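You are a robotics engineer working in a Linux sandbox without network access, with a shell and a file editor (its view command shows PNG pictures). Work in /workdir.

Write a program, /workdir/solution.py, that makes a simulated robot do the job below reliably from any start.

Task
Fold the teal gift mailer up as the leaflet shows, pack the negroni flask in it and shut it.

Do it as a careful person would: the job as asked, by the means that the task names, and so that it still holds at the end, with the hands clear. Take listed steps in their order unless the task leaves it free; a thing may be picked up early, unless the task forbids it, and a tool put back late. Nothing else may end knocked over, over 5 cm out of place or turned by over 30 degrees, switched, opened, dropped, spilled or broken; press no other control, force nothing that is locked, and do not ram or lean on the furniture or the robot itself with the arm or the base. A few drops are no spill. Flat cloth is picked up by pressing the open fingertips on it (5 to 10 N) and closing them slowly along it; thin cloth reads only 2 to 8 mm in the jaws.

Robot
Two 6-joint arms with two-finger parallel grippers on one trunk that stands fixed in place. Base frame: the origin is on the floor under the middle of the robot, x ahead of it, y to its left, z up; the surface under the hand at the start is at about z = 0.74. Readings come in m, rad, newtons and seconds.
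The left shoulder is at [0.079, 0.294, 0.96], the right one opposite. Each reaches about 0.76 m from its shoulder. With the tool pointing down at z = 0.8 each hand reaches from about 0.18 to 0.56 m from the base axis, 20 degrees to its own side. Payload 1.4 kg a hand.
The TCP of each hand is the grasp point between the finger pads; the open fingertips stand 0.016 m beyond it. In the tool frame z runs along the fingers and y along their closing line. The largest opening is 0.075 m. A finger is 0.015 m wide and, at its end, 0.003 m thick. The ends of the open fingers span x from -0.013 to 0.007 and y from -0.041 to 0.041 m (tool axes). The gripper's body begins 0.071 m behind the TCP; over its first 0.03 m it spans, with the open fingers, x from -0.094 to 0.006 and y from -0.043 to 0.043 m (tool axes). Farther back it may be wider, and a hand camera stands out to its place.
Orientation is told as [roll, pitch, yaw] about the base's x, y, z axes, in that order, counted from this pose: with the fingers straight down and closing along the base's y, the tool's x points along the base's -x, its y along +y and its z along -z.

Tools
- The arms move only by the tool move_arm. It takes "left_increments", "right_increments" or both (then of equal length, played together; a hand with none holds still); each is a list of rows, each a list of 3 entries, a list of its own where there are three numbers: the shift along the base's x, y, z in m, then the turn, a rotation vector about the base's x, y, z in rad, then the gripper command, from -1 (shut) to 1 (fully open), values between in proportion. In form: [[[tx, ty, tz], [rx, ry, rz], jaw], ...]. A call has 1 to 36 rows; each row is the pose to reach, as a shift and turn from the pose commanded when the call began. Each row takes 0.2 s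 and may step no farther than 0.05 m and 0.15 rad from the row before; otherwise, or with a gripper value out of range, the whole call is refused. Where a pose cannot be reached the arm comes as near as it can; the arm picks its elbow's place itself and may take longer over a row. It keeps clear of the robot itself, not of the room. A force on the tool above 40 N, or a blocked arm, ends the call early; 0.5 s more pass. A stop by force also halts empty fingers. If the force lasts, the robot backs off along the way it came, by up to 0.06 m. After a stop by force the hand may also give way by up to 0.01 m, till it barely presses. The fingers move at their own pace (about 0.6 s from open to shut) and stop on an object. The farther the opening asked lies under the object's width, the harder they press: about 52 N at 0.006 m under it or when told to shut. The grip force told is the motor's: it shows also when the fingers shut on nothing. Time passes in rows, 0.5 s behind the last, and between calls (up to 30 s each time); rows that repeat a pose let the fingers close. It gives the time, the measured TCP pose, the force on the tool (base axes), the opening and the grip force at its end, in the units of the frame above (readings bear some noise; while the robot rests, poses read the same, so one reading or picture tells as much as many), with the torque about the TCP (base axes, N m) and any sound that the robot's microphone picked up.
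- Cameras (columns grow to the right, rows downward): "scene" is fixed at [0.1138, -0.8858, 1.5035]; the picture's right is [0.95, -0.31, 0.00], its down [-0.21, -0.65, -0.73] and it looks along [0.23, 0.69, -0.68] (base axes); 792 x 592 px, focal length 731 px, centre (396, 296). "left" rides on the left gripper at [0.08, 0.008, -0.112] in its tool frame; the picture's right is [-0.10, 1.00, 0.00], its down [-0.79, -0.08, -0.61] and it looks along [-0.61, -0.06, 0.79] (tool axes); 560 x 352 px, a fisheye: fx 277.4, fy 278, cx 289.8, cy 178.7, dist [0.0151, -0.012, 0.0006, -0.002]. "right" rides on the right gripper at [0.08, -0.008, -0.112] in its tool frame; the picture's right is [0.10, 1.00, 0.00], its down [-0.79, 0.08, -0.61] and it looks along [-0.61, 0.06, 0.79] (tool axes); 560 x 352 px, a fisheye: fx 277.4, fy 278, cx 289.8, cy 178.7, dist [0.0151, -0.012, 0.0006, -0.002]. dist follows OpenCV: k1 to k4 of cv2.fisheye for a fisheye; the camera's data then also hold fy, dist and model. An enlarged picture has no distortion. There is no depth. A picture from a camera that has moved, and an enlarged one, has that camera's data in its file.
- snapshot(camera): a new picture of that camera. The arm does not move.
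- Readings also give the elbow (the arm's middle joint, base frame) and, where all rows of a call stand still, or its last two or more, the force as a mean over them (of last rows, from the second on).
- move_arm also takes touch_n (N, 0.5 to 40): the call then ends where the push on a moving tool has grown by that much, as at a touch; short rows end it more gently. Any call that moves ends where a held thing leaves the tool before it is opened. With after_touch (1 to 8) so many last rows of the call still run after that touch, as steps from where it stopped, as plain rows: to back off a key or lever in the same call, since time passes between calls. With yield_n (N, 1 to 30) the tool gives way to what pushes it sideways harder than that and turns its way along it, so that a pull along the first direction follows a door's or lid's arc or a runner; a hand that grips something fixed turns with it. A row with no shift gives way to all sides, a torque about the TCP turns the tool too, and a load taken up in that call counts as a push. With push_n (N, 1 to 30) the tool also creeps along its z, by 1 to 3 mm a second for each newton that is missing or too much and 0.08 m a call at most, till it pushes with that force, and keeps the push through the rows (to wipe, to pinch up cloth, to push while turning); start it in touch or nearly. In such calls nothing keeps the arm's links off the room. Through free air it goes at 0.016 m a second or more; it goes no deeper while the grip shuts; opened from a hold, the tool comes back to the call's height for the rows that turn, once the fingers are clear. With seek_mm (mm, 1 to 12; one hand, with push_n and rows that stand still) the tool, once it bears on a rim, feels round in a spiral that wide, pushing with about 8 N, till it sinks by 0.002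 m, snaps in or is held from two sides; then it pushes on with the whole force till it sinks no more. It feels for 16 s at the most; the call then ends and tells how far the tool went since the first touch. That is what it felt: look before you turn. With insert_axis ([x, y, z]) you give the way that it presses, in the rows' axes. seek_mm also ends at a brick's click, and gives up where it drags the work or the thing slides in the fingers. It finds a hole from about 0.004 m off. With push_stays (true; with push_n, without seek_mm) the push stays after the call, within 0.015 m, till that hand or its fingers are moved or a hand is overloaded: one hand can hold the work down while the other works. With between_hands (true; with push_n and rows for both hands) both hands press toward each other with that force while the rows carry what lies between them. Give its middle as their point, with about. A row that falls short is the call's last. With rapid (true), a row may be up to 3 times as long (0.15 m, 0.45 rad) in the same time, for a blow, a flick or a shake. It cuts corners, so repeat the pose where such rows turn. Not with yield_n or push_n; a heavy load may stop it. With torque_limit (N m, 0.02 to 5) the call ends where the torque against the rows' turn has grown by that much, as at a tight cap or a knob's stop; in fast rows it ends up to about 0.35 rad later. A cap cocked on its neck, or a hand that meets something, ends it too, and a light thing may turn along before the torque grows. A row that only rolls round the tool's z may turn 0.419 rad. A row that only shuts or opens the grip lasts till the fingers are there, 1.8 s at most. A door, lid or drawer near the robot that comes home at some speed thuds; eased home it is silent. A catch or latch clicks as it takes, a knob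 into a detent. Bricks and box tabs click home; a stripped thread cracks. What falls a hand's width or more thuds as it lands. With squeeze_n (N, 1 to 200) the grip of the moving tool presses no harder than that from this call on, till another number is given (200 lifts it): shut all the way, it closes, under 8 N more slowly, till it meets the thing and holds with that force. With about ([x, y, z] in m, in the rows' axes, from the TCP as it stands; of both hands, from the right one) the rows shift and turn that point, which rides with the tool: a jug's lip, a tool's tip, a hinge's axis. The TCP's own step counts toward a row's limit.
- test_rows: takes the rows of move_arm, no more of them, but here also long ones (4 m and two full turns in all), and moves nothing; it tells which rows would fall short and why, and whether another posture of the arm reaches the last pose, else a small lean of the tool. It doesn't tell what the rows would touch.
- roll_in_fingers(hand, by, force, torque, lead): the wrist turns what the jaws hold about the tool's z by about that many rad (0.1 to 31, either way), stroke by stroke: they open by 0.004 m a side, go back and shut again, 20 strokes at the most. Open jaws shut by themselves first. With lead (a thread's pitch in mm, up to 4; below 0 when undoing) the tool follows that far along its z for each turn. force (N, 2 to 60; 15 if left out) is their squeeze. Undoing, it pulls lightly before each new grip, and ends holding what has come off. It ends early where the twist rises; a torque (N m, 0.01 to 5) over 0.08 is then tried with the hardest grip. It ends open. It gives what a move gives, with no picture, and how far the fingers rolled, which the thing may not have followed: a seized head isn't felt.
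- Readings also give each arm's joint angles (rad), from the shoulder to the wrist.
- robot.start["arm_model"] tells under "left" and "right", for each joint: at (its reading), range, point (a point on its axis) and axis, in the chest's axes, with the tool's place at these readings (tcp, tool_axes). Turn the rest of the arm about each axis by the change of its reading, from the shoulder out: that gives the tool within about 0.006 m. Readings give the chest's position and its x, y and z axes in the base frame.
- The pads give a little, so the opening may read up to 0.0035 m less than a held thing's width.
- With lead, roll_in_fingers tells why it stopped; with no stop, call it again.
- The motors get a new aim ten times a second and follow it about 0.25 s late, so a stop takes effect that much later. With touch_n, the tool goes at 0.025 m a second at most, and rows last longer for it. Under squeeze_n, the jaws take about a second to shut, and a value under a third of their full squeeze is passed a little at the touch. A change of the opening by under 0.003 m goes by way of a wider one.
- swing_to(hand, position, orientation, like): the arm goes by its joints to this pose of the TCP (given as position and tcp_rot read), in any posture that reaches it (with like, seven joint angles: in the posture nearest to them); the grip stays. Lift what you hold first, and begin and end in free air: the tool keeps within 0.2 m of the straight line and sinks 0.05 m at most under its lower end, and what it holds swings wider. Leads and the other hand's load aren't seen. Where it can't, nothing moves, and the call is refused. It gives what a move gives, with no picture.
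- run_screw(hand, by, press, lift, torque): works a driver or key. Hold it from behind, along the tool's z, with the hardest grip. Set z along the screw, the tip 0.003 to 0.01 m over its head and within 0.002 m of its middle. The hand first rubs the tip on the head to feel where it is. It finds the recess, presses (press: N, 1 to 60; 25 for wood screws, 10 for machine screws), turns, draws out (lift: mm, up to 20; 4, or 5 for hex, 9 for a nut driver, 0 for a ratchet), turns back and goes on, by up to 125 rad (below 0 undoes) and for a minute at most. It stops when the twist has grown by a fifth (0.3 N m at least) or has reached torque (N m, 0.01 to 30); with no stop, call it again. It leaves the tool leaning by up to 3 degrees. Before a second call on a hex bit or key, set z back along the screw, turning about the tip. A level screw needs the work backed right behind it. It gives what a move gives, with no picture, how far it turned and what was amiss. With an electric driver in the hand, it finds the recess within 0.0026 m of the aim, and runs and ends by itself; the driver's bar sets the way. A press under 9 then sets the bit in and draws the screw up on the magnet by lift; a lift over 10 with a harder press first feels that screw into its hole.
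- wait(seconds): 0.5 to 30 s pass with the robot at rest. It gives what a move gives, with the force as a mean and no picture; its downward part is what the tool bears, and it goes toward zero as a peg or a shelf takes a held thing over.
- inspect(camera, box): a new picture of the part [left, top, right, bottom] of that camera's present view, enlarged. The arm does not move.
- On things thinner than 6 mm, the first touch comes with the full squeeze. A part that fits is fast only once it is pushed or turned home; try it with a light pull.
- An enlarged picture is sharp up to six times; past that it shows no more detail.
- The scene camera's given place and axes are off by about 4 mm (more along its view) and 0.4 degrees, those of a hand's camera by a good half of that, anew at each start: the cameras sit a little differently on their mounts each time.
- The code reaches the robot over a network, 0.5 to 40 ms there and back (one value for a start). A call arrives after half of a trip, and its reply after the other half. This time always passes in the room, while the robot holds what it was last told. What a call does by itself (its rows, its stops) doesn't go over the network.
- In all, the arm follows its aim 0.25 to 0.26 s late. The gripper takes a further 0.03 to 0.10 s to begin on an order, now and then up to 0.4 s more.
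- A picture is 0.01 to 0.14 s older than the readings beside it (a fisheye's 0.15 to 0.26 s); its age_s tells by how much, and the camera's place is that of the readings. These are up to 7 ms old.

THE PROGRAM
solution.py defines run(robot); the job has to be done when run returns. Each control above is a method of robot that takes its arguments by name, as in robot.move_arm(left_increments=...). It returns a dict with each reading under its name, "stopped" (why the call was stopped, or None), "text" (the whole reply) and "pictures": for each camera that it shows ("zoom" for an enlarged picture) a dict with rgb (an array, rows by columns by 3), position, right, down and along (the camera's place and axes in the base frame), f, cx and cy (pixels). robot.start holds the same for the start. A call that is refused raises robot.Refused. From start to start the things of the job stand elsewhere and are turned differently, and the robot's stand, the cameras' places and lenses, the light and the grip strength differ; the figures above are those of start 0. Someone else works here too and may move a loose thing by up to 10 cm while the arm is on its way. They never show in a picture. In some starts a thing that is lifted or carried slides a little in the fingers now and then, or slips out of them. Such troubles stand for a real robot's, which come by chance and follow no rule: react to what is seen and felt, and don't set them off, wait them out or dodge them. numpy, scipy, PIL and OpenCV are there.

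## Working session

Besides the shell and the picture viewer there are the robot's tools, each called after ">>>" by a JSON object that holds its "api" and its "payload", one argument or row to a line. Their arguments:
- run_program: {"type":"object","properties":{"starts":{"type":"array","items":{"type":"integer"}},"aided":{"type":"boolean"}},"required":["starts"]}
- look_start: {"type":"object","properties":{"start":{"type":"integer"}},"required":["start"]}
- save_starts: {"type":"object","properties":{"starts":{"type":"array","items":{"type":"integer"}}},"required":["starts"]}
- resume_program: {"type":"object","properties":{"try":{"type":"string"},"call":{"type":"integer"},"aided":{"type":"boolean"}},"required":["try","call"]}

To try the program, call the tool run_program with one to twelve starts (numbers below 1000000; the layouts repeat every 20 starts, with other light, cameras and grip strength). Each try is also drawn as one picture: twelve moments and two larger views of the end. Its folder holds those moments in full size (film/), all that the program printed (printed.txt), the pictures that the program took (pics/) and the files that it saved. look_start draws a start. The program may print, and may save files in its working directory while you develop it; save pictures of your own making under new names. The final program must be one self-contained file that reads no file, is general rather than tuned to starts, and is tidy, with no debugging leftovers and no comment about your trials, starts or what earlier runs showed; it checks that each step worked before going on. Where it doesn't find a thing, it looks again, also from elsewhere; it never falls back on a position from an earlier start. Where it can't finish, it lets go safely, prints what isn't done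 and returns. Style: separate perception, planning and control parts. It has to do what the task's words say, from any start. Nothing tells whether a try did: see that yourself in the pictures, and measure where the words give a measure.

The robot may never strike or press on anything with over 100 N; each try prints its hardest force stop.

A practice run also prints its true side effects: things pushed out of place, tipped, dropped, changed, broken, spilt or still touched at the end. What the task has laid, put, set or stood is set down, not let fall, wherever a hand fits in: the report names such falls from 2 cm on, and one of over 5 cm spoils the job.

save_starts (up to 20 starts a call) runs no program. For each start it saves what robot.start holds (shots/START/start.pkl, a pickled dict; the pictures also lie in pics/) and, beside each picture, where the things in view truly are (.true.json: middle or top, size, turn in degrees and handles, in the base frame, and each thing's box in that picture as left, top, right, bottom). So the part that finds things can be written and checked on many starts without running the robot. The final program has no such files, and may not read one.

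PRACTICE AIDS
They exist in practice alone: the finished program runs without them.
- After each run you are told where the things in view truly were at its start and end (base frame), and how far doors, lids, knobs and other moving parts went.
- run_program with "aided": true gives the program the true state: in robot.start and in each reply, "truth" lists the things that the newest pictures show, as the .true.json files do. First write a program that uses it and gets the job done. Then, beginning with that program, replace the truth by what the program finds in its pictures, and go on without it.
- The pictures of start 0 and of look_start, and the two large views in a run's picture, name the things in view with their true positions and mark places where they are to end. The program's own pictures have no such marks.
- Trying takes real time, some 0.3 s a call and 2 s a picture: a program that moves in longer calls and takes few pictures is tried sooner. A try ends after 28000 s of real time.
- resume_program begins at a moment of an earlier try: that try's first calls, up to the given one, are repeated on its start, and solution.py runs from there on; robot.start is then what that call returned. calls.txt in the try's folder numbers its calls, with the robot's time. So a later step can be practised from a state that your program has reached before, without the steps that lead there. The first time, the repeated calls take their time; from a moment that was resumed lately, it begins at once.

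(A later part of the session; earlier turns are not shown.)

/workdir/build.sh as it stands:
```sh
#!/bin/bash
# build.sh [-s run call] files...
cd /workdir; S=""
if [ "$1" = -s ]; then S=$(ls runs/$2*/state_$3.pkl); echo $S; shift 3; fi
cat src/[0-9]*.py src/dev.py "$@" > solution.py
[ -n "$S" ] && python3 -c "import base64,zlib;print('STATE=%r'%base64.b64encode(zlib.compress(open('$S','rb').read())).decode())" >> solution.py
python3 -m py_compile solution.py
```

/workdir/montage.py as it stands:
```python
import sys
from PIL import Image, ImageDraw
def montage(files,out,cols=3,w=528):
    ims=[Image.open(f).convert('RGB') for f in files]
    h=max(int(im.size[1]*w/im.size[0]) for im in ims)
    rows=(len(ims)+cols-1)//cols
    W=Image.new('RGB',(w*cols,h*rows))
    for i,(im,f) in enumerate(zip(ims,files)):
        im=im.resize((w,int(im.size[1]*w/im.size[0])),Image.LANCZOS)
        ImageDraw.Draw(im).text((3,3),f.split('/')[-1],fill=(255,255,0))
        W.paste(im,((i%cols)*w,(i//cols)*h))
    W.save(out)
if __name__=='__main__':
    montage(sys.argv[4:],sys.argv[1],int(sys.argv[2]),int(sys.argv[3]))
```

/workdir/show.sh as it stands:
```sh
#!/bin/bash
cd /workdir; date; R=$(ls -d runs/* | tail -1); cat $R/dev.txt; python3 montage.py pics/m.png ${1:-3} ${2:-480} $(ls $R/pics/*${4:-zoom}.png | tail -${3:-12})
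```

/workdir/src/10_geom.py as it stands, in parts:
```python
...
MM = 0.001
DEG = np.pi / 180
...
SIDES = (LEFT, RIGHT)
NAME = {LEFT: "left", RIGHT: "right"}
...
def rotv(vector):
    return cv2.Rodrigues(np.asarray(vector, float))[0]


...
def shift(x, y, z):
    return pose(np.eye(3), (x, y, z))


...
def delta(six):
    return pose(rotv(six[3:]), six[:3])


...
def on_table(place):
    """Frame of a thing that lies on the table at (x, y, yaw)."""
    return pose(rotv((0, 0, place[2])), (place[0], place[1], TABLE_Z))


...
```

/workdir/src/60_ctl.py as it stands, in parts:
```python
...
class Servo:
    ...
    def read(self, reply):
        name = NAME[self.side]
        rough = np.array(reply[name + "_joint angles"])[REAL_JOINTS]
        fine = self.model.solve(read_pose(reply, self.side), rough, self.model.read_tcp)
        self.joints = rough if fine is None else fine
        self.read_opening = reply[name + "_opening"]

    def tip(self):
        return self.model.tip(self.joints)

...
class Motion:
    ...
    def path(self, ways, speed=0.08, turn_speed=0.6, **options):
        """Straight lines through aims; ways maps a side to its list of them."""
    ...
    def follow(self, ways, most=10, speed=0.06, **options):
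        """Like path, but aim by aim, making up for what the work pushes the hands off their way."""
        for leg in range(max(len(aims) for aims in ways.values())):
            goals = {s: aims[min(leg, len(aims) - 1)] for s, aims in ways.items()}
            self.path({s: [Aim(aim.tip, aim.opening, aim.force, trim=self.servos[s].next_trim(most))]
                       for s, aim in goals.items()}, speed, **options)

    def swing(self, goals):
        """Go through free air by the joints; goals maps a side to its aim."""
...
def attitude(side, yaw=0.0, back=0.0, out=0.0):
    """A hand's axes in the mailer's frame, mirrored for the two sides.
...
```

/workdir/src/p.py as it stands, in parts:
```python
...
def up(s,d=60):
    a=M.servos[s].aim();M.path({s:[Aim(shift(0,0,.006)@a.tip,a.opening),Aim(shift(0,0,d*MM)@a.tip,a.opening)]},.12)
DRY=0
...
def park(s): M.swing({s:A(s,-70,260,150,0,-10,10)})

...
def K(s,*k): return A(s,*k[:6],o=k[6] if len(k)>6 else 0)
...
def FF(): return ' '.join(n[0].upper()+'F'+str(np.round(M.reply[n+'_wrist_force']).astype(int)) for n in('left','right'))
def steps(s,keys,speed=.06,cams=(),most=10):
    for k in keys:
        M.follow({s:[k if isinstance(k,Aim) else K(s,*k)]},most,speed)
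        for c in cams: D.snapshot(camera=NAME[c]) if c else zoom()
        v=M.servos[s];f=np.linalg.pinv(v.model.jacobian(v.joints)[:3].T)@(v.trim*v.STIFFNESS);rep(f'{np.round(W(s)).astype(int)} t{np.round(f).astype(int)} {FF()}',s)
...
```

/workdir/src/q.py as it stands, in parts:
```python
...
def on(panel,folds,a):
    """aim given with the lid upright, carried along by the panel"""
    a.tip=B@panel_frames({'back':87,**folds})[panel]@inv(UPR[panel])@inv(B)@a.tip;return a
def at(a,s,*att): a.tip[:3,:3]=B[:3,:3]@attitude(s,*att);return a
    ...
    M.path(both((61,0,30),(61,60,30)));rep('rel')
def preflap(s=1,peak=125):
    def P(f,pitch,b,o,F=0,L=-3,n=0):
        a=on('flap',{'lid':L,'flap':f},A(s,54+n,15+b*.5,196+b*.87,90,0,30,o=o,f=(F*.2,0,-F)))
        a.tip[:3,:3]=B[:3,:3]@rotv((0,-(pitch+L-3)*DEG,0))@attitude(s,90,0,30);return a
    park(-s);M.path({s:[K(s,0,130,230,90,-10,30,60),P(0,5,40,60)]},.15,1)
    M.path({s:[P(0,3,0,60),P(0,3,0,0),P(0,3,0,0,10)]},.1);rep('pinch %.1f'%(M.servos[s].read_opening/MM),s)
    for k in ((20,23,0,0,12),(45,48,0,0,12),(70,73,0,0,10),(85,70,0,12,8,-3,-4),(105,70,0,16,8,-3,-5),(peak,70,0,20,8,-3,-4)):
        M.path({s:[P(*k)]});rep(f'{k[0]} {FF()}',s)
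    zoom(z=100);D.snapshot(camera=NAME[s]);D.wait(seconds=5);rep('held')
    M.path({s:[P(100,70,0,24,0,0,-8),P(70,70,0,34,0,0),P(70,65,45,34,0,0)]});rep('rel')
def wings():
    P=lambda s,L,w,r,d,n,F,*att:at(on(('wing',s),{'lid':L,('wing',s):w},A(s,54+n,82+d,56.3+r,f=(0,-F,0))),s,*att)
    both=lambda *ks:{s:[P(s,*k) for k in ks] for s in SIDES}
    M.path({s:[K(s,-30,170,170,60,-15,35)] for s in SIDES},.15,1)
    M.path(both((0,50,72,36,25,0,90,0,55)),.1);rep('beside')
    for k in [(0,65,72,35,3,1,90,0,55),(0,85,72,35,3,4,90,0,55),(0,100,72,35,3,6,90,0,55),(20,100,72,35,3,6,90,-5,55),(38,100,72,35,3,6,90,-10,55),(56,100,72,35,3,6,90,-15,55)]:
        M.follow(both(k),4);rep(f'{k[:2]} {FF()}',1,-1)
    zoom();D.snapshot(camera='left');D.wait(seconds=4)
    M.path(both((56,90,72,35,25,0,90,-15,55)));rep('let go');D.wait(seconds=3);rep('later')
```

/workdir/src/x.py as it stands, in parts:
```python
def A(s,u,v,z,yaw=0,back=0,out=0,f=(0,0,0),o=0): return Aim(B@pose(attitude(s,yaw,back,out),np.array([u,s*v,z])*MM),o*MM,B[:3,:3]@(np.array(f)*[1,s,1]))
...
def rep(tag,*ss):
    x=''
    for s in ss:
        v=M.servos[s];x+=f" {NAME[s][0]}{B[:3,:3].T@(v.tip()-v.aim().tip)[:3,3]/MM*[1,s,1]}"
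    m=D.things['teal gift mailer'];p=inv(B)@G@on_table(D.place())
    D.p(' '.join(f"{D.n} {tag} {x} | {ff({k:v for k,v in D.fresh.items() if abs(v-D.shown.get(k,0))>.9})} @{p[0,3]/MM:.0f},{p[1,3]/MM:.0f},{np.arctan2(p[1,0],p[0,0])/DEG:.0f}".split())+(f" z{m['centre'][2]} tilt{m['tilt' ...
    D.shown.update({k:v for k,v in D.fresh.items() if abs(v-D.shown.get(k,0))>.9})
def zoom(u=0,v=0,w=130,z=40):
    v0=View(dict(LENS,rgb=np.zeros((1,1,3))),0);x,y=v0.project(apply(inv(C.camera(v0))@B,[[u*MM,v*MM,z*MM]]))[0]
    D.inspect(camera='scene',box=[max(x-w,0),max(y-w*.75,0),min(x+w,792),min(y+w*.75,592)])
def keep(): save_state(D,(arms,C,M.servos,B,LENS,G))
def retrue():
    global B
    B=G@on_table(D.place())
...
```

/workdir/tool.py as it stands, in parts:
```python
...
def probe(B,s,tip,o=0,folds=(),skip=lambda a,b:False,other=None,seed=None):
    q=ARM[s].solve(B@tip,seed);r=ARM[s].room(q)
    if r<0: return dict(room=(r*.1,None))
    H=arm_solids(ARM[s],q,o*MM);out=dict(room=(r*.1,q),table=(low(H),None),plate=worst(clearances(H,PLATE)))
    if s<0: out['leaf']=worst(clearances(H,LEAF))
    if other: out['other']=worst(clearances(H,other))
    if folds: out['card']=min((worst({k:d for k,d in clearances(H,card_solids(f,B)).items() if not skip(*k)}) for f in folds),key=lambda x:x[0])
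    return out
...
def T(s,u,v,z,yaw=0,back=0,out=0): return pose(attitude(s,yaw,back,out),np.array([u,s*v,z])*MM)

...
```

View /workdir/pics/m.png

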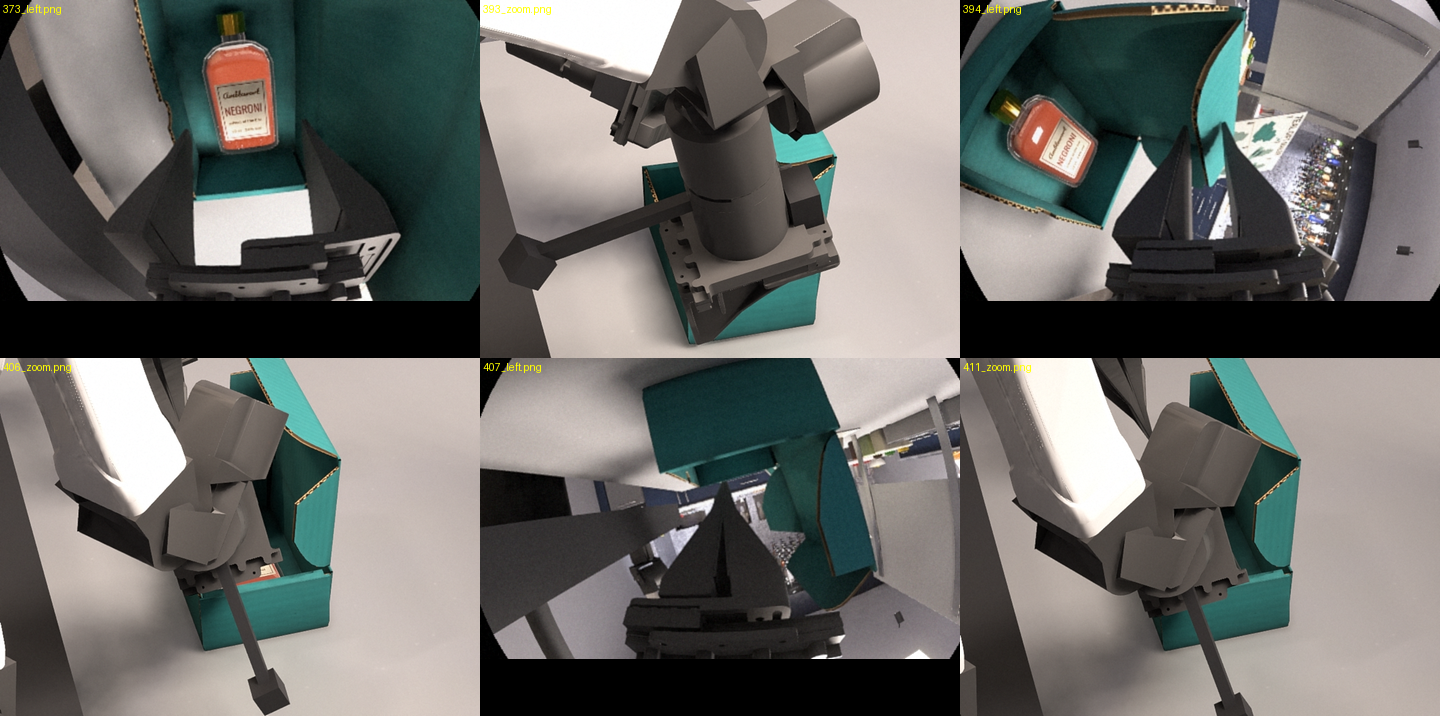

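```bash
cd /workdir; python3 - <<'E'
s=open('src/q.py').read()
s=s[:s.index("def wings():")]+'''def wings():
    P=lambda s,L,u,v,o,F=0:on('lid',{'lid':L},A(s,u,v,137,105,0,55,o=o,f=(0,0,-F)))
    both=lambda *ks:{s:[P(s,*k) for k in ks] for s in SIDES}
    M.path({s:[K(s,-30,170,170,60,-15,35,50)] for s in SIDES},.15,1)
    M.path(both((0,52,125,54)),.1);rep('beside')
    for k in [(0,52,92,54),(0,52,76,54),(0,44,76,36),(15,44,76,36,2),(30,44,76,36,2),(45,44,76,36,2),(60,44,76,36,2)]:
        M.path(both(k));rep(f'{k[:3]} {FF()}',1,-1)
    D.snapshot(camera='left');D.wait(seconds=4)
    M.path(both((58,46,76,46),(55,46,125,46)));rep('let go');D.wait(seconds=3);rep('later');D.snapshot(camera='left')
def tuck():
    top=lambda L,n=4,F=0:at(on('lid',{'lid':L},A(-1,54+n,10,56.3+85,f=(0,0,-F))),-1,0,-10,35)
    face=lambda L,f,n=3:at(on('flap',{'lid':L,'flap':f},A(1,54+n,20,160.8+33)),1,90,-25,35)
    M.path({s:[K(s,-30,150,180,45,-20,40)] for s in SIDES},.15,1)
    M.path({-1:[top(25,25),top(25,25)],1:[K(1,-110,80,130,90,-25,35),face(58,55,15)]},.12);rep('ready')
    steps(-1,[top(45),top(58),top(58)]);steps(1,[face(58,f) for f in(75,95,112,112)]);D.snapshot(camera='left')
    for L in (64,70):
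        M.follow({-1:[top(L)],1:[face(58,112)]});rep(f'{L} {FF()}',1,-1)
    D.snapshot(camera='left');M.path({1:[face(58,100,30)]});rep('in')
    steps(-1,[top(80),top(90),top(94),top(94)]);D.wait(seconds=5);rep('held');up(-1,60);rep('off');D.snapshot(camera='left');D.wait(seconds=20);rep('later');park(-1);zoom()
'''
open('src/q.py','w').write(s)
E
cat > src/e6.py <<'E'
def experiment():
    rep('start');wings();retrue();keep();assert DRY or D.folds['lid']>30;tuck()
E
./build.sh -s 063 335 src/x.py src/p.py src/q.py src/e6.py; timeout 250 python3 dry.py
```

```text
runs/063_start0/state_335.pkl
337 M.path({s:[K(s,-30,170,170,60,-15,35,50)] for s in [((jump, 1), -327)]
344 M.path(both(k));rep(f'{k[:3]} {FF()}',1,-1) [((jump, 1), -326)]
FAILED [('experiment', "rep('start');wings();retrue();keep();assert DRY or"), ('wings', "M.path(both(k));rep(f'{k[:3]} {FF()}',1,-1)"), ('path', 'raise Failed(f"the {NAME[s]} hand cannot reach its')] the left hand cannot reach its work
dry done
```

```bash
cd /workdir; cat > s5.py <<'E'
from tool import *
for x,y in ((.34,.05),(.38,.05),(.38,0)):
  B=on_table((x,y,0))
  for s in SIDES:
   for yaw,out in ((105,55),(105,45),(95,48)):
    q=None;o=[]
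    for f in (0,20,35,50,60):
        t=T(s,44,76,130,yaw,0,out);t=shift(.054,0,.056)@delta(np.r_[0,0,0,0,-f*DEG,0])@shift(-.054,0,-.056)@t
        p=probe(B,s,t,seed=q);q=p['room'][1];o.append(None if q is None else (q[2:]/DEG).round().astype(int))
    print(x,y,s,yaw,out,*o)
E
python3 s5.py
```

```text
0.34 0.05 1 105 55 [121  32  36 -90] [147   0  40 -88] [164 -30  44 -88] None None
0.34 0.05 1 105 45 [118  36  47 -86] [145   5  53 -84] [163 -23  60 -84] None None
0.34 0.05 1 95 48 [117  35  43 -77] [144   4  49 -76] [162 -23  55 -76] None None
0.34 0.05 -1 105 55 [120  11  42 -65] [143 -18  54 -67] [156 -44  63 -71] [165 -78  73 -77] None
0.34 0.05 -1 105 45 [113  23  52 -67] [137  -6  65 -67] [152 -31  77 -69] [163 -64  89 -75] None
0.34 0.05 -1 95 48 [113  21  49 -57] [137  -8  61 -57] [152 -33  72 -60] [163 -65  84 -66] None
0.38 0.05 1 105 55 [110  36  36 -91] [137   2  39 -90] [155 -27  43 -91] [167 -68  46 -93] None
0.38 0.05 1 105 45 [107  40  46 -88] [136   7  52 -87] [154 -22  57 -87] [169 -63  63 -89] None
0.38 0.05 1 95 48 [106  40  43 -79] [134   7  48 -78] [153 -22  53 -78] [167 -61  58 -80] None
0.38 0.05 -1 105 55 [110  17  41 -69] [134 -14  51 -70] [148 -40  59 -74] [158 -71  67 -80] None
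0.38 0.05 -1 105 45 [102  28  51 -70] [129  -3  62 -70] [145 -29  72 -73] [156 -60  82 -78] [159 -85  88 -83]
0.38 0.05 -1 95 48 [102  26  48 -60] [129  -5  59 -61] [145 -30  68 -64] [156 -61  77 -69] [159 -85  83 -74]
0.38 0 1 105 55 [111  25  38 -79] [137  -8  45 -79] [153 -36  51 -81] [164 -72  58 -85] None
0.38 0 1 105 45 [106  33  48 -78] [134   1  57 -77] [151 -27  65 -79] [163 -63  74 -83] None
0.38 0 1 95 48 [105  32  45 -69] [133   0  53 -68] [150 -28  61 -70] [163 -63  69 -74] None
0.38 0 -1 105 55 [111  25  38 -79] [137  -8  45 -79] [153 -36  51 -81] [164 -72  58 -85] None
0.38 0 -1 105 45 [106  33  48 -78] [134   1  57 -77] [151 -27  65 -79] [163 -63  74 -83] None
0.38 0 -1 95 48 [105  32  45 -69] [133   0  53 -68] [150 -27  61 -70] [163 -63  69 -74] None
```

```bash
cd /workdir; python3 - <<'E'
s=open('src/q.py').read()
a=s.index("def wings():");b=s.index("def tuck")
s=s[:a]+'''def corner(s,L,n,v,o,F=0,r=72):
    a=on('lid',{'lid':L},A(s,54+n,v,56.3+r,o=o,f=(0,0,-F)))
    R=B[:3,:3]@rotv((0,-(L*.5-6)*DEG,0))@attitude(s,100,0,50);e=R[:,1]*np.sign(R[:,1]@B[:3,0])
    a.tip[:3,:3]=R;a.tip[:3,3]-=e*o/2*MM;return a
def wings():
    both=lambda *ks:{s:[corner(s,*k) for k in ks] for s in SIDES}
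    M.swing({s:K(s,0,160,170,80,-5,40,50) for s in SIDES})
    M.path(both((0,24,120,54)),.1);rep('beside')
    for k in [(0,24,90,54),(0,24,73,54),(0,4,74,34),(15,2,74,33,2),(30,2,74,33,2),(45,2,74,33,2),(60,2,74,33,2)]:
        M.path(both(k));rep(f'{k[:3]} {FF()}',1,-1)
    D.snapshot(camera='left');D.wait(seconds=4)
    M.path(both((60,10,74,42),(60,14,120,46)));rep('let go');D.wait(seconds=3);rep('later');D.snapshot(camera='left')
'''+s[b:]
s=s.replace("K(s,-30,150,180,45,-20,40)","K(s,-10,150,170,45,-15,40)").replace("K(1,-110,80,130,90,-25,35)","K(1,-100,80,130,90,-8,35)").replace("1,90,-25,35)","1,90,-8,35)")
open('src/q.py','w').write(s)
E
./build.sh -s 063 335 src/x.py src/p.py src/q.py src/e6.py; timeout 250 python3 dry.py
```

```text
runs/063_start0/state_335.pkl
357 self.path({s: [Aim(aim.tip, aim.opening, aim.force [(((finger, 1, 2), rail), 5), (((finger, 1, 3), rail), 5)]
358 self.path({s: [Aim(aim.tip, aim.opening, aim.force [(((finger, 1, 2), rail), 2), (((finger, 1, 3), rail), 4), ((rail, rail), 8)]
359 self.path({s: [Aim(aim.tip, aim.opening, aim.force [(((finger, 1, 2), rail), 2), (((finger, 1, 3), rail), 4), ((rail, rail), 8)]
361 self.path({s: [Aim(aim.tip, aim.opening, aim.force [(((finger, 1, 2), rail), 5), (((finger, 1, 3), rail), 5)]
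370 a=M.servos[s].aim();M.path({s:[Aim(shift(0,0,.006) [(((finger, 1, 2), rail), 5), (((finger, 1, 3), rail), 7)]
dry done
```

```bash
cd /workdir; sed -i 's/A(-1,54+n,10,56.3+85,f=(0,0,-F))),-1,0,-10,35)/A(-1,54+n,15,56.3+85,f=(0,0,-F))),-1,0,-10,45)/; s/1,90,-8,35)/1,90,-8,45)/' src/q.py
./build.sh -s 063 335 src/x.py src/p.py src/q.py src/e6.py; timeout 250 python3 dry.py
```

```text
runs/063_start0/state_335.pkl
dry done
```

>>> {"api": "resume_program", "payload": {
  "try": "063_start0",
  "call": 335,
  "aided": true
}}

```text
start 0: the program ran to its end; ended at 574 s after 16 calls; force stops 0; side effects: none; picture: runs/064_start0/film.png
truly, at the start (base frame, m): teal gift mailer middle [0.29, -0.026, 0.741], turned -94.0 degrees; negroni flask middle [0.45, 0.341, 0.753], turned 97.0 degrees; teal gift mailer inside top [0.294, -0.026, 0.743], turned -94.0 degrees; teal gift mailer left inner wall middle [0.303, 0.156, 0.741], turned to 0.0 degrees (shut 90.0, open 0.0); teal gift mailer left wall top middle [0.301, 0.126, 0.741], turned to 0.0 degrees (shut 90.0, open 0.0); teal gift mailer left outer wall middle [0.299, 0.095, 0.741], turned to -0.0 degrees (shut 90.0, open 0.0); teal gift mailer left back ear middle [0.378, 0.082, 0.741], turned to 0.0 degrees (shut 90.0, open 0.0); teal gift mailer right outer wall middle [0.282, -0.146, 0.741], turned to -0.0 degrees (shut 90.0, open 0.0); teal gift mailer right front ear middle [0.203, -0.133, 0.741], turned to -0.0 degrees (shut 90.0, open 0.0); teal gift mailer front wall middle [0.209, -0.02, 0.741], turned to 0.0 degrees (shut 90.0, open 0.0); teal gift mailer left front ear middle [0.218, 0.093, 0.741], turned to -0.0 degrees (shut 90.0, open 0.0); teal gift mailer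 right wall top middle [0.28, -0.177, 0.741], turned to 0.0 degrees (shut 90.0, open 0.0); teal gift mailer left lid wing middle [0.459, 0.065, 0.741], turned to 0.0 degrees (shut 90.0, open 0.0); teal gift mailer right back ear middle [0.363, -0.144, 0.741], turned to 0.0 degrees (shut 90.0, open 0.0); teal gift mailer back wall middle [0.372, -0.031, 0.741], turned to -0.0 degrees (shut 90.0, open 0.0); teal gift mailer right inner wall middle [0.278, -0.207, 0.741], turned to 0.0 degrees (shut 90.0, open 0.0)
truly, at the end (base frame, m): teal gift mailer middle [0.307, 0.05, 0.741], turned -96.0 degrees; negroni flask middle [0.309, 0.046, 0.756], turned -2.0 degrees; teal gift mailer right lid wing middle [0.319, -0.043, 0.843], turned to 62.2 degrees (shut 90.0, open 0.0); teal gift mailer left lid wing middle [0.337, 0.139, 0.843], turned to 61.8 degrees (shut 90.0, open 0.0); teal gift mailer right wall top middle [0.298, -0.04, 0.797], turned to 82.9 degrees (shut 90.0, open 0.0); teal gift mailer left wall top middle [0.315, 0.14, 0.797], turned to 88.3 degrees (shut 90.0, open 0.0); teal gift mailer right outer wall middle [0.297, -0.043, 0.769], turned to 89.5 degrees (shut 90.0, open 0.0); teal gift mailer left outer wall middle [0.316, 0.143, 0.769], turned to 89.5 degrees (shut 90.0, open 0.0); teal gift mailer right inner wall middle [0.298, -0.036, 0.77], turned to 96.3 degrees (shut 90.0, open 0.0); teal gift mailer left inner wall middle [0.315, 0.136, 0.77], turned to 91.0 degrees (shut 90.0, open 0.0); teal gift mailer lid middle [0.345, 0.046, 0.847], turned to 14.2 degrees (shut 90.0, open 0.0); teal gift mailer tuck flap middle [0.308, 0.05, 0.903], turned to 60.2 degrees (shut 90.0, open 0.0); teal gift mailer back wall middle [0.36, 0.045,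 0.769], turned to 91.4 degrees (shut 90.0, open 0.0); teal gift mailer front wall middle [0.253, 0.056, 0.769], turned to 90.5 degrees (shut 90.0, open 0.0); mailer leaflet middle [0.575, -0.435, 0.873], turned -90.0 degrees
truly, parts that move: teal gift mailer left inner wall turns from 90 (shut) to 0 (open) degrees: 0 at the start, 0 to 91 on the way, 91 at the end; teal gift mailer left wall top turns from 90 (shut) to 0 (open) degrees: 0 at the start, 0 to 88.3 on the way, 88.3 at the end; teal gift mailer left outer wall turns from 90 (shut) to 0 (open) degrees: -0 at the start, -0 to 89.5 on the way, 89.5 at the end; teal gift mailer left back ear turns from 90 (shut) to 0 (open) degrees: 0 at the start, 0 to 89.5 on the way, 89.5 at the end; teal gift mailer right outer wall turns from 90 (shut) to 0 (open) degrees: -0 at the start, -0 to 89.5 on the way, 89.5 at the end; teal gift mailer right front ear turns from 90 (shut) to 0 (open) degrees: -0 at the start, -0 to 89.5 on the way, 89.5 at the end; teal gift mailer front wall turns from 90 (shut) to 0 (open) degrees: 0 at the start, 0 to 90.6 on the way, 90.5 at the end; teal gift mailer left front ear turns from 90 (shut) to 0 (open) degrees: -0 at the start, -0 to -0 on the way, -0 at the end
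```

```bash
cd /workdir; ./show.sh 3 480 6 '[tm]'
```

```text
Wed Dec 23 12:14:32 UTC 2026
336 start | flap=61 Lwing=59 lid=1.5 Ltop=88 Rwing=62 Linner=91 Louter=90 front=90 Lbear=89 back=85 Rtop=83 Rinner=96 Rfear=90 @0,0,-0
338 beside | Rbear=89 Router=90 @0,0,-0
339 (0, 24, 90) LF[ 4 1 -1] RF[-3 -2 1] l[-2.4 1.1 0.6] r[-1.7 0. -0.5] | Rwing=78 Lwing=77 lid=-0.1 @0,0,-0
340 (0, 24, 73) LF[ 2 2 -1] RF[-4 -2 2] l[-1.9 0.6 0.5] r[-2. 1.1 -0.4] | Rwing=101 Lwing=103 @0,0,-0
341 (0, 4, 74) LF[ 5 2 -2] RF[ 5 -1 0] l[-0.5 0.7 -0.3] r[ 0.4 1.4 -1.4] | Rwing=105 Lwing=106 lid=2.7 @1,0,-0
342 (15, 2, 74) LF[-2 0 0] RF[2 0 0] l[-5. 3.4 -1.9] r[-4.9 3.8 -4.3] | Rwing=103 Lwing=103 lid=7.5 @-20,0,-0
343 (30, 2, 74) LF[1 2 1] RF[ 2 -2 0] l[-8. 3.5 -3.2] r[-7. 4.4 -5.4] | Rwing=102 Lwing=101 lid=12 @-20,-1,-0
344 (45, 2, 74) LF[2 2 0] RF[ 3 -2 0] l[-2.6 2.4 -2.4] r[-1.2 3.9 -2.9] | Lwing=103 lid=22 @-20,-1,-0
345 (60, 2, 74) LF[ 2 1 -1] RF[ 1 -1 3] l[-5.3 2.9 -4.4] r[-2.3 4.4 -4.3] | lid=33 @-31,-0,1
348 let go | Rwing=62 Lwing=62 lid=14 back=91 @-34,-1,-4
349 later | @-34,-1,-4
== checkpoint 350
FAILED [('experiment', "rep('start');wings();retrue();keep();assert DRY or")] 
```

View /workdir/pics/m.png

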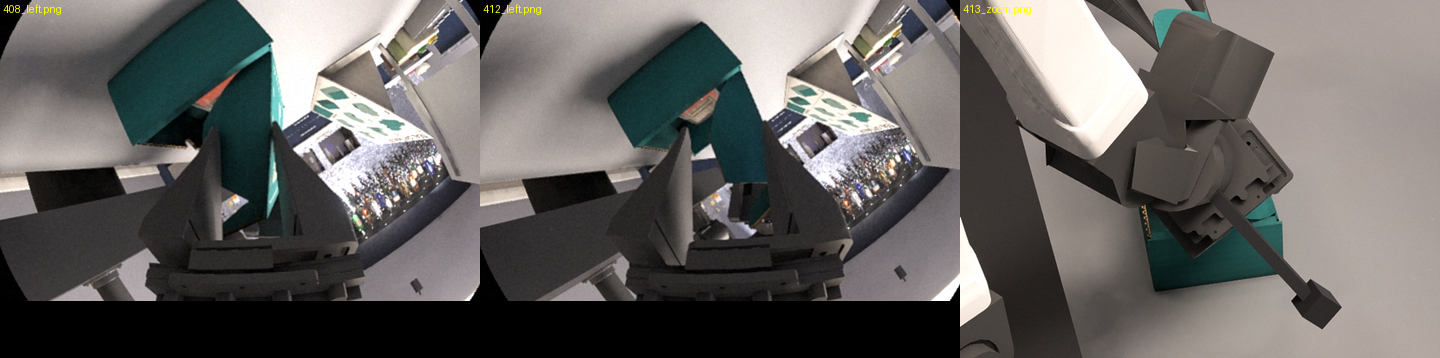

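```bash
cd /workdir; python3 - <<'E'
s=open('src/q.py').read()
a=s.index("def corner(");b=s.index("def tuck")
s=s[:a]+'''def corner(s,L,v,o,dz=0,du=0):
    """lower fingertip on the wing"""
    a=A(s,54-27,v,56.3+68,o=o);R=B[:3,:3]@rotv((0,22*DEG,0))@attitude(s,0,0,60)
    a.tip[:3,:3]=R;a.tip[:3,3]-=s*R[:,1]*o/2*MM
    a=on('lid',{'lid':L},a);a.tip[:3,3]+=B[:3,:3]@[du*MM,0,dz*MM];return a
def wings():
    both=lambda *ks:{s:[corner(s,*k) for k in ks] for s in SIDES}
    M.swing({s:K(s,0,160,170,20,-5,45,75) for s in SIDES})
    M.path(both((-2,130,75)),.1);rep('beside')
    for k in [(-2,92,75),(-2,77,75),(-2,77,52),(10,77,50,-2),(22,77,50,-2),(34,77,50,-2),(46,77,50,-2),(58,77,50,-2)]:
        M.path(both(k));rep(f'{k[:3]} {FF()}',1,-1)
        if k[0]==10: D.snapshot(camera='left')
    D.snapshot(camera='left');D.wait(seconds=4)
    M.path(both((58,77,70),(58,130,75)));rep('let go');D.wait(seconds=3);rep('later');D.snapshot(camera='left')
'''+s[b:]
open('src/q.py','w').write(s)
E
./build.sh -s 063 335 src/x.py src/p.py src/q.py src/e6.py; timeout 250 python3 dry.py
```

```text
runs/063_start0/state_335.pkl
338 M.path(both((-2,130,75)),.1);rep('beside') [(((wrist, 0), (leaf, 14)), -18), ((motor, (leaf, 14)), -3), (((wrist, 2), (leaf, 14)), 1)]
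339 M.path(both(k));rep(f'{k[:3]} {FF()}',1,-1) [(((wrist, 0), (leaf, 14)), -6), ((motor, (leaf, 14)), -1), (((wrist, 0), (leaf, 0)), 2)]
340 M.path(both(k));rep(f'{k[:3]} {FF()}',1,-1) [((motor, (leaf, 14)), 14)]
341 M.path(both(k));rep(f'{k[:3]} {FF()}',1,-1) [((motor, (leaf, 14)), 14)]
350 M.path(both((58,77,70),(58,130,75)));rep('let go') [((camera, plate), 7)]
353 M.path({s:[K(s,-10,150,170,45,-15,40)] for s in SI [((jump, -1), -328)]
dry done
```

```bash
cd /workdir; sed -i 's/M.path({s:\[K(s,-10,150,170,45,-15,40)\] for s in SIDES},.15,1)/M.swing({s:K(s,-10,150,170,45,-10,40) for s in SIDES})/' src/q.py
sed -i "s/rep('start');wings/rep('start');M.swing({1:K(1,-70,60,170,90,0,15,36)});carry(.37,.10);keep();wings/" src/e6.py
./build.sh -s 063 335 src/x.py src/p.py src/q.py src/e6.py; timeout 250 python3 dry.py
```

```text
runs/063_start0/state_335.pkl
FAILED [('experiment', "rep('start');M.swing({1:K(1,-70,60,170,90,0,15,36)"), ('wings', "M.path(both((-2,130,75)),.1);rep('beside')"), ('path', 'raise Failed(f"the {NAME[s]} hand cannot reach its')] the left hand cannot reach its work
dry done
```

>>> {"api": "resume_program", "payload": {
  "try": "063_start0",
  "call": 335,
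  "aided": true
}}

```text
start 0: the program ran to its end; ended at 566 s after 7 calls; force stops 0; side effects: none; picture: runs/065_start0/film.png
truly, at the start (base frame, m): teal gift mailer middle [0.29, -0.026, 0.741], turned -94.0 degrees; negroni flask middle [0.45, 0.341, 0.753], turned 97.0 degrees; teal gift mailer inside top [0.294, -0.026, 0.743], turned -94.0 degrees; teal gift mailer left inner wall middle [0.303, 0.156, 0.741], turned to 0.0 degrees (shut 90.0, open 0.0); teal gift mailer left wall top middle [0.301, 0.126, 0.741], turned to 0.0 degrees (shut 90.0, open 0.0); teal gift mailer left outer wall middle [0.299, 0.095, 0.741], turned to -0.0 degrees (shut 90.0, open 0.0); teal gift mailer left back ear middle [0.378, 0.082, 0.741], turned to 0.0 degrees (shut 90.0, open 0.0); teal gift mailer right outer wall middle [0.282, -0.146, 0.741], turned to -0.0 degrees (shut 90.0, open 0.0); teal gift mailer right front ear middle [0.203, -0.133, 0.741], turned to -0.0 degrees (shut 90.0, open 0.0); teal gift mailer front wall middle [0.209, -0.02, 0.741], turned to 0.0 degrees (shut 90.0, open 0.0); teal gift mailer left front ear middle [0.218, 0.093, 0.741], turned to -0.0 degrees (shut 90.0, open 0.0); teal gift mailer right wall top middle [0.28, -0.177, 0.741], turned to 0.0 degrees (shut 90.0, open 0.0); teal gift mailer left lid wing middle [0.459, 0.065, 0.741], turned to 0.0 degrees (shut 90.0, open 0.0); teal gift mailer right back ear middle [0.363, -0.144, 0.741], turned to 0.0 degrees (shut 90.0, open 0.0); teal gift mailer back wall middle [0.372, -0.031, 0.741], turned to -0.0 degrees (shut 90.0, open 0.0); teal gift mailer right inner wall middle [0.278, -0.207, 0.741], turned to 0.0 degrees (shut 90.0, open 0.0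)
truly, at the end (base frame, m): teal gift mailer middle [0.454, 0.187, 0.741], turned -73.0 degrees; negroni flask middle [0.455, 0.185, 0.756], turned 18.0 degrees; teal gift mailer inside top [0.457, 0.188, 0.743], turned -73.0 degrees; teal gift mailer left lid wing middle [0.474, 0.29, 0.851], turned to 59.0 degrees (shut 90.0, open 0.0); teal gift mailer left wall top middle [0.428, 0.274, 0.797], turned to 88.3 degrees (shut 90.0, open 0.0); teal gift mailer tuck flap middle [0.507, 0.203, 0.918], turned to 48.2 degrees (shut 90.0, open 0.0); teal gift mailer left front ear middle [0.399, 0.265, 0.767], turned to 89.5 degrees (shut 90.0, open 0.0); teal gift mailer left outer wall middle [0.427, 0.277, 0.769], turned to 89.5 degrees (shut 90.0, open 0.0); teal gift mailer left inner wall middle [0.429, 0.27, 0.77], turned to 91.0 degrees (shut 90.0, open 0.0); teal gift mailer lid middle [0.516, 0.206, 0.848], turned to -1.5 degrees (shut 90.0, open 0.0); teal gift mailer left back ear middle [0.459, 0.283, 0.77], turned to 89.4 degrees (shut 90.0, open 0.0); teal gift mailer front wall middle [0.402, 0.172, 0.769], turned to 90.9 degrees (shut 90.0, open 0.0); teal gift mailer back wall middle [0.508, 0.203, 0.769], turned to 84.8 degrees (shut 90.0, open 0.0); teal gift mailer right lid wing middle [0.525, 0.113, 0.851], turned to 62.0 degrees (shut 90.0, open 0.0); teal gift mailer right wall top middle [0.479, 0.101, 0.797], turned to 82.9 degrees (shut 90.0, open 0.0); teal gift mailer right front ear middle [0.451, 0.092, 0.767], turned to 89.5 degrees (shut 90.0, open 0.0)
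truly, parts that move: teal gift mailer left inner wall turns from 90 (shut) to 0 (open) degrees: 0 at the start, 0 to 91 on the way, 91 at the end; teal gift mailer left wall top turns from 90 (shut) to 0 (open) degrees: 0 at the start, 0 to 88.3 on the way, 88.3 at the end; teal gift mailer left outer wall turns from 90 (shut) to 0 (open) degrees: -0 at the start, -0 to 89.5 on the way, 89.5 at the end; teal gift mailer left back ear turns from 90 (shut) to 0 (open) degrees: 0 at the start, 0 to 89.4 on the way, 89.4 at the end; teal gift mailer right outer wall turns from 90 (shut) to 0 (open) degrees: -0 at the start, -0 to 89.5 on the way, 89.5 at the end; teal gift mailer right front ear turns from 90 (shut) to 0 (open) degrees: -0 at the start, -0 to 89.5 on the way, 89.5 at the end; teal gift mailer front wall turns from 90 (shut) to 0 (open) degrees: 0 at the start, 0 to 90.9 on the way, 90.9 at the end; teal gift mailer left front ear turns from 90 (shut) to 0 (open) degrees: -0 at the start, -0 to 89.5 on the way, 89.5 at the end
```

```bash
cd /workdir; ./show.sh 3 480 6 '[tm]'
```

```text
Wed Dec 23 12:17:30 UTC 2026
336 start | flap=61 Lwing=59 lid=1.5 Ltop=88 Rwing=62 Linner=91 Louter=90 Lfear=90 front=90 Lbear=89 back=85 Rtop=83 Rinner=96 @0,0,-0
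339 grip l[-0.5 0.1 0.8] | Rfear=90 Router=90 @-2,1,-1 z0.744 tilt2
340 carry | @-3,1,-0
== checkpoint 340
FAILED [('experiment', "rep('start');M.swing({1:K(1,-70,60,170,90,0,15,36)"), ('wings', "M.path(both((-2,130,75)),.1);rep('beside')"), ('path', 'raise Failed(f"the {NAME[s]} hand cannot reach its')] the left hand cannot reach its work
```

View /workdir/pics/m.png

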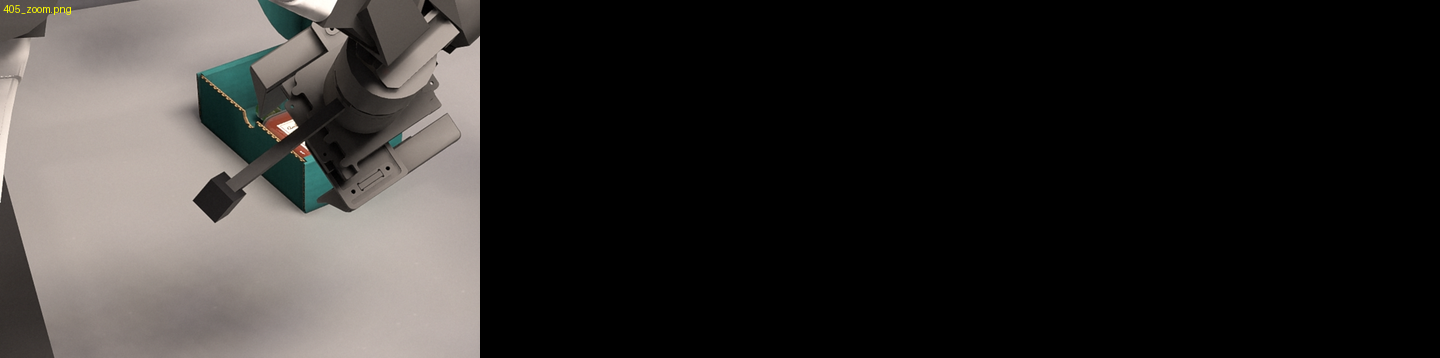

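```bash
cd /workdir; python3 - <<'E'
s=open('src/q.py').read()
a=s.index("def corner(");b=s.index("def wings")
s=s[:a]+'''def corner(s,L,v,o,dz=0,du=0):
    """lower fingertip on the wing"""
    a=at(on('lid',{'lid':L},A(s,54-27,v,56.3+68,o=o)),s,(22-L)*.87,-3,58)
    a.tip[:3,3]+=B[:3,:3]@[du*MM,0,dz*MM]-s*a.tip[:3,1]*o/2*MM;return a
'''+s[b:]
open('src/q.py','w').write(s)
E
cat > src/e6.py <<'E'
def experiment():
    rep('start');wings();retrue();keep();assert DRY or D.folds['lid']>30;tuck()
E
./build.sh -s 063 335 src/x.py src/p.py src/q.py src/e6.py; timeout 250 python3 dry.py
```

```text
runs/063_start0/state_335.pkl
dry done
```

>>> {"api": "resume_program", "payload": {
  "try": "063_start0",
  "call": 335,
  "aided": true
}}

```text
start 0: the program ran to its end; ended at 577 s after 18 calls; force stops 0; side effects: none; picture: runs/066_start0/film.png
truly, at the start (base frame, m): teal gift mailer middle [0.29, -0.026, 0.741], turned -94.0 degrees; negroni flask middle [0.45, 0.341, 0.753], turned 97.0 degrees; teal gift mailer inside top [0.294, -0.026, 0.743], turned -94.0 degrees; teal gift mailer left inner wall middle [0.303, 0.156, 0.741], turned to 0.0 degrees (shut 90.0, open 0.0); teal gift mailer left wall top middle [0.301, 0.126, 0.741], turned to 0.0 degrees (shut 90.0, open 0.0); teal gift mailer left outer wall middle [0.299, 0.095, 0.741], turned to -0.0 degrees (shut 90.0, open 0.0); teal gift mailer left back ear middle [0.378, 0.082, 0.741], turned to 0.0 degrees (shut 90.0, open 0.0); teal gift mailer right outer wall middle [0.282, -0.146, 0.741], turned to -0.0 degrees (shut 90.0, open 0.0); teal gift mailer right front ear middle [0.203, -0.133, 0.741], turned to -0.0 degrees (shut 90.0, open 0.0); teal gift mailer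 front wall middle [0.209, -0.02, 0.741], turned to 0.0 degrees (shut 90.0, open 0.0); teal gift mailer left front ear middle [0.218, 0.093, 0.741], turned to -0.0 degrees (shut 90.0, open 0.0); teal gift mailer right wall top middle [0.28, -0.177, 0.741], turned to 0.0 degrees (shut 90.0, open 0.0); teal gift mailer left lid wing middle [0.459, 0.065, 0.741], turned to 0.0 degrees (shut 90.0, open 0.0); teal gift mailer right back ear middle [0.363, -0.144, 0.741], turned to 0.0 degrees (shut 90.0, open 0.0); teal gift mailer back wall middle [0.372, -0.031, 0.741], turned to -0.0 degrees (shut 90.0, open 0.0); teal gift mailer right inner wall middle [0.278, -0.207, 0.741], turned to 0.0 degrees (shut 90.0, open 0.0)
truly, at the end (base frame, m): teal gift mailer middle [0.374, 0.047, 0.741], turned -92.0 degrees; negroni flask middle [0.391, 0.045, 0.756], turned -1.0 degrees; teal gift mailer inside top [0.378, 0.047, 0.743], turned -92.0 degrees; teal gift mailer right wall top middle [0.37, -0.043, 0.797], turned to 88.1 degrees (shut 90.0, open 0.0); teal gift mailer left wall top middle [0.378, 0.138, 0.797], turned to 88.3 degrees (shut 90.0, open 0.0); teal gift mailer left lid wing middle [0.416, 0.141, 0.847], turned to 49.5 degrees (shut 90.0, open 0.0); teal gift mailer right lid wing middle [0.408, -0.049, 0.847], turned to 49.3 degrees (shut 90.0, open 0.0); teal gift mailer right outer wall middle [0.37, -0.046, 0.769], turned to 89.5 degrees (shut 90.0, open 0.0); teal gift mailer right inner wall middle [0.37, -0.039, 0.77], turned to 91.1 degrees (shut 90.0, open 0.0); teal gift mailer left outer wall middle [0.378, 0.141, 0.769], turned to 89.5 degrees (shut 90.0, open 0.0); teal gift mailer left inner wall middle [0.377, 0.134, 0.77], turned to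 91.0 degrees (shut 90.0, open 0.0); teal gift mailer right back ear middle [0.403, -0.044, 0.77], turned to 89.4 degrees (shut 90.0, open 0.0); teal gift mailer left back ear middle [0.411, 0.136, 0.77], turned to 89.4 degrees (shut 90.0, open 0.0); teal gift mailer tuck flap middle [0.399, 0.046, 0.909], turned to 60.5 degrees (shut 90.0, open 0.0); teal gift mailer lid middle [0.427, 0.045, 0.848], turned to 12.8 degrees (shut 90.0, open 0.0); teal gift mailer front wall middle [0.32, 0.05, 0.769], turned to 90.5 degrees (shut 90.0, open 0.0)
truly, parts that move: teal gift mailer left inner wall turns from 90 (shut) to 0 (open) degrees: 0 at the start, 0 to 91 on the way, 91 at the end; teal gift mailer left wall top turns from 90 (shut) to 0 (open) degrees: 0 at the start, 0 to 88.3 on the way, 88.3 at the end; teal gift mailer left outer wall turns from 90 (shut) to 0 (open) degrees: -0 at the start, -0 to 89.5 on the way, 89.5 at the end; teal gift mailer left back ear turns from 90 (shut) to 0 (open) degrees: 0 at the start, 0 to 89.4 on the way, 89.4 at the end; teal gift mailer right outer wall turns from 90 (shut) to 0 (open) degrees: -0 at the start, -0 to 89.5 on the way, 89.5 at the end; teal gift mailer right front ear turns from 90 (shut) to 0 (open) degrees: -0 at the start, -0 to 89.5 on the way, 89.5 at the end; teal gift mailer front wall turns from 90 (shut) to 0 (open) degrees: 0 at the start, 0 to 90.5 on the way, 90.5 at the end; teal gift mailer left front ear turns from 90 (shut) to 0 (open) degrees: -0 at the start, -0 to 89.5 on the way, 89.5 at the end
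```

```bash
cd /workdir; ./show.sh 3 480 6 '[tm]'
```

```text
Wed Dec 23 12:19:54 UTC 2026
336 start | flap=61 Lwing=59 lid=1.5 Ltop=88 Rwing=62 Linner=91 Louter=90 Lfear=90 front=90 Lbear=89 back=85 Rtop=83 Rinner=96 @0,0,-0
338 beside | Router=90 Rbear=89 Rfear=90 @0,0,-0
339 (-2, 92, 75) LF[ 3 2 -1] RF[-3 -2 2] l[-1.8 0.3 1.2] r[-0.9 0.1 0.6] | Rwing=75 Lwing=75 lid=-0.5 @0,0,-0
340 (-2, 77, 75) LF[4 4 1] RF[-4 -3 3] l[-0.7 0.2 1. ] r[-0.4 0.6 0.2] | Rwing=104 Lwing=106 @0,0,-0
341 (-2, 77, 52) LF[-3 0 2] RF[ 0 -1 3] l[-1.4 -0.8 1.9] r[-1.2 -0.5 2. ] | Rwing=107 Lwing=109 flap=62 lid=-2.3 @0,0,1
342 (10, 77, 50) LF[-1 0 4] RF[ 0 -1 2] l[-0.7 -1.2 2.9] r[-1. -0.1 -0.1] | Rwing=99 Lwing=104 flap=74 lid=-3.2 @-0,1,1
344 (22, 77, 50) LF[-1 1 2] RF[ 0 -2 2] l[-0.5 -0.5 1.3] r[-2.1 -0.3 -0.7] | Rwing=82 Lwing=86 flap=61 lid=0.4 @6,2,-1
345 (34, 77, 50) LF[-1 -1 3] RF[ 1 -1 1] l[0.1 0.9 0.1] r[-2.1 0.2 -1.4] | Rwing=63 Lwing=63 @6,2,-1
346 (46, 77, 50) LF[-2 0 4] RF[-1 0 4] l[-0.8 -1.6 2.6] r[-2.7 -2.1 5.5] | @6,2,-1
347 (58, 77, 50) LF[-1 -1 10] RF[-2 0 9] l[ 0.6 -5.7 15.9] r[-1.5 -6.7 17.2] | Rtop=88 Lwing=59 Rinner=92 lid=28 @9,2,-1 z0.757 tilt17
350 let go | Lwing=50 Rwing=49 lid=13 @33,-2,-0
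351 later | @33,-2,-0
== checkpoint 352
FAILED [('experiment', "rep('start');wings();retrue();keep();assert DRY or")] 
```

View /workdir/pics/m.png

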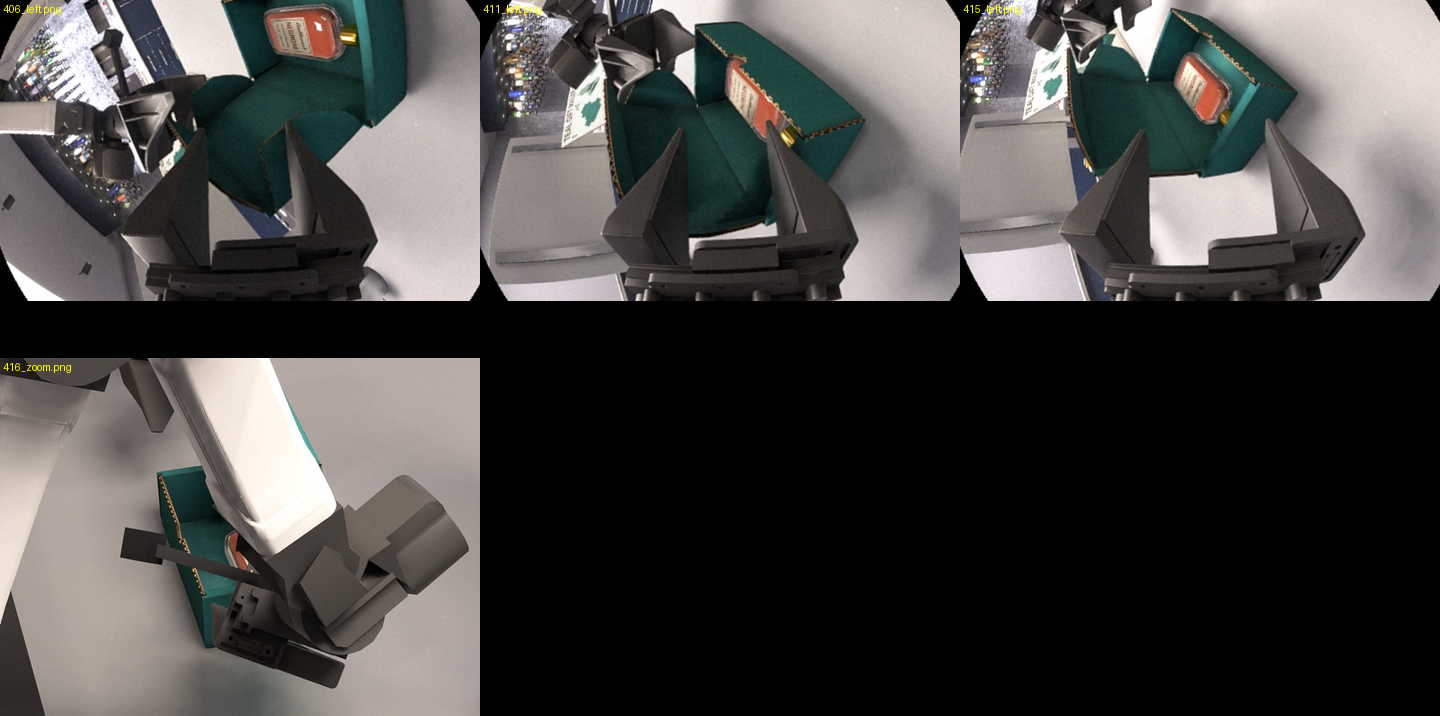

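```bash
cd /workdir; python3 - <<'E'
s=open('src/q.py').read()
a=s.index("def preflap(");b=s.index("def tuck")
s=s[:a]+'''def flatten(o=22):
    both=lambda *ks:{s:[on('lid',{},A(s,54+n-o/2,v,124,90,0,50,o=o)) for n,v,o in ks] for s in SIDES}
    M.path(both((24,125,54)),.1,1)
    for k in [(24,90,54),(24,70,54),(6,66,36),(5,38,33),(1.3,38,o),(1.3,38,o)]:
        M.path(both(k));rep(f'{k} {M.servos[1].read_opening} {FF()}',1,-1)
    D.wait(seconds=5);M.path(both((14,40,50),(14,125,50)),.1);rep('flat')
def preflap(s=1,peak=125):
    def P(L,f,pitch,o,F=0,n=0,b=0):
        a=on('flap',{'lid':L,'flap':f},A(s,54+n,15+b*.5,194+b*.87,90,0,30,o=o,f=(F*.2,0,-F)))
        a.tip[:3,:3]=B[:3,:3]@rotv((0,-pitch*DEG,0))@attitude(s,90,0,30);return a
    park(-s);M.path({s:[K(s,0,130,230,90,-10,30,60),P(-3,0,0,60,b=40)]},.15,1)
    M.path({s:[P(-3,0,-3,60),P(-3,0,-3,0),P(-3,0,-3,0,10)]},.1);rep('pinch %.1f'%(M.servos[s].read_opening/MM),s)
    for k in ((-3,20,17,0,12),(-3,45,42,0,12),(-3,73,70,0,10),(-3,88,70,12,8,-4),(-3,105,70,16,8,-5),(-3,peak,70,20,8,-4),0,(0,100,72,16,4,-4),(3,72,72,0,3),(18,58,73,0,5),(33,44,74,0,5),(42,50,74,12,4,-3),(54,52,74,20,4,-4),0):
        if k: M.path({s:[P(*k)]});rep(f'{k[:2]} {FF()}',s)
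        else: D.snapshot(camera=NAME[s]);D.wait(seconds=5)
    M.path({s:[P(38,56,72,30,0,-6),P(24,58,70,36),P(24,58,60,36,b=35)]});rep('rel')
'''+s[b:]
s=s.replace("    M.swing({s:K(s,-10,150,170,45,-10,40) for s in SIDES})\n","    M.path({1:[K(1,-70,120,160,90,-15,40)]},.15,1);M.swing({-1:K(-1,10,150,170,20,-10,40)})\n")
s=s.replace("steps(-1,[top(45),","steps(-1,[top(32),top(45),")
open('src/q.py','w').write(s)
E
cat > src/e6.py <<'E'
def experiment():
    rep('start');flatten();retrue();keep();preflap();retrue();keep();tuck()
E
./build.sh -s 063 322 src/x.py src/p.py src/q.py src/e6.py; timeout 250 python3 dry.py
```

```text
runs/063_start0/state_322.pkl
338 if k: M.path({s:[P(*k)]});rep(f'{k[:2]} {FF()}',s) [((jump, 1), -309)]
347 if k: M.path({s:[P(*k)]});rep(f'{k[:2]} {FF()}',s) [((rail, plate), 2)]
FAILED [('experiment', "rep('start');flatten();retrue();keep();preflap();r"), ('preflap', "if k: M.path({s:[P(*k)]});rep(f'{k[:2]} {FF()}',s)"), ('path', 'raise Failed(f"the {NAME[s]} hand cannot reach its')] the left hand cannot reach its work
dry done
```

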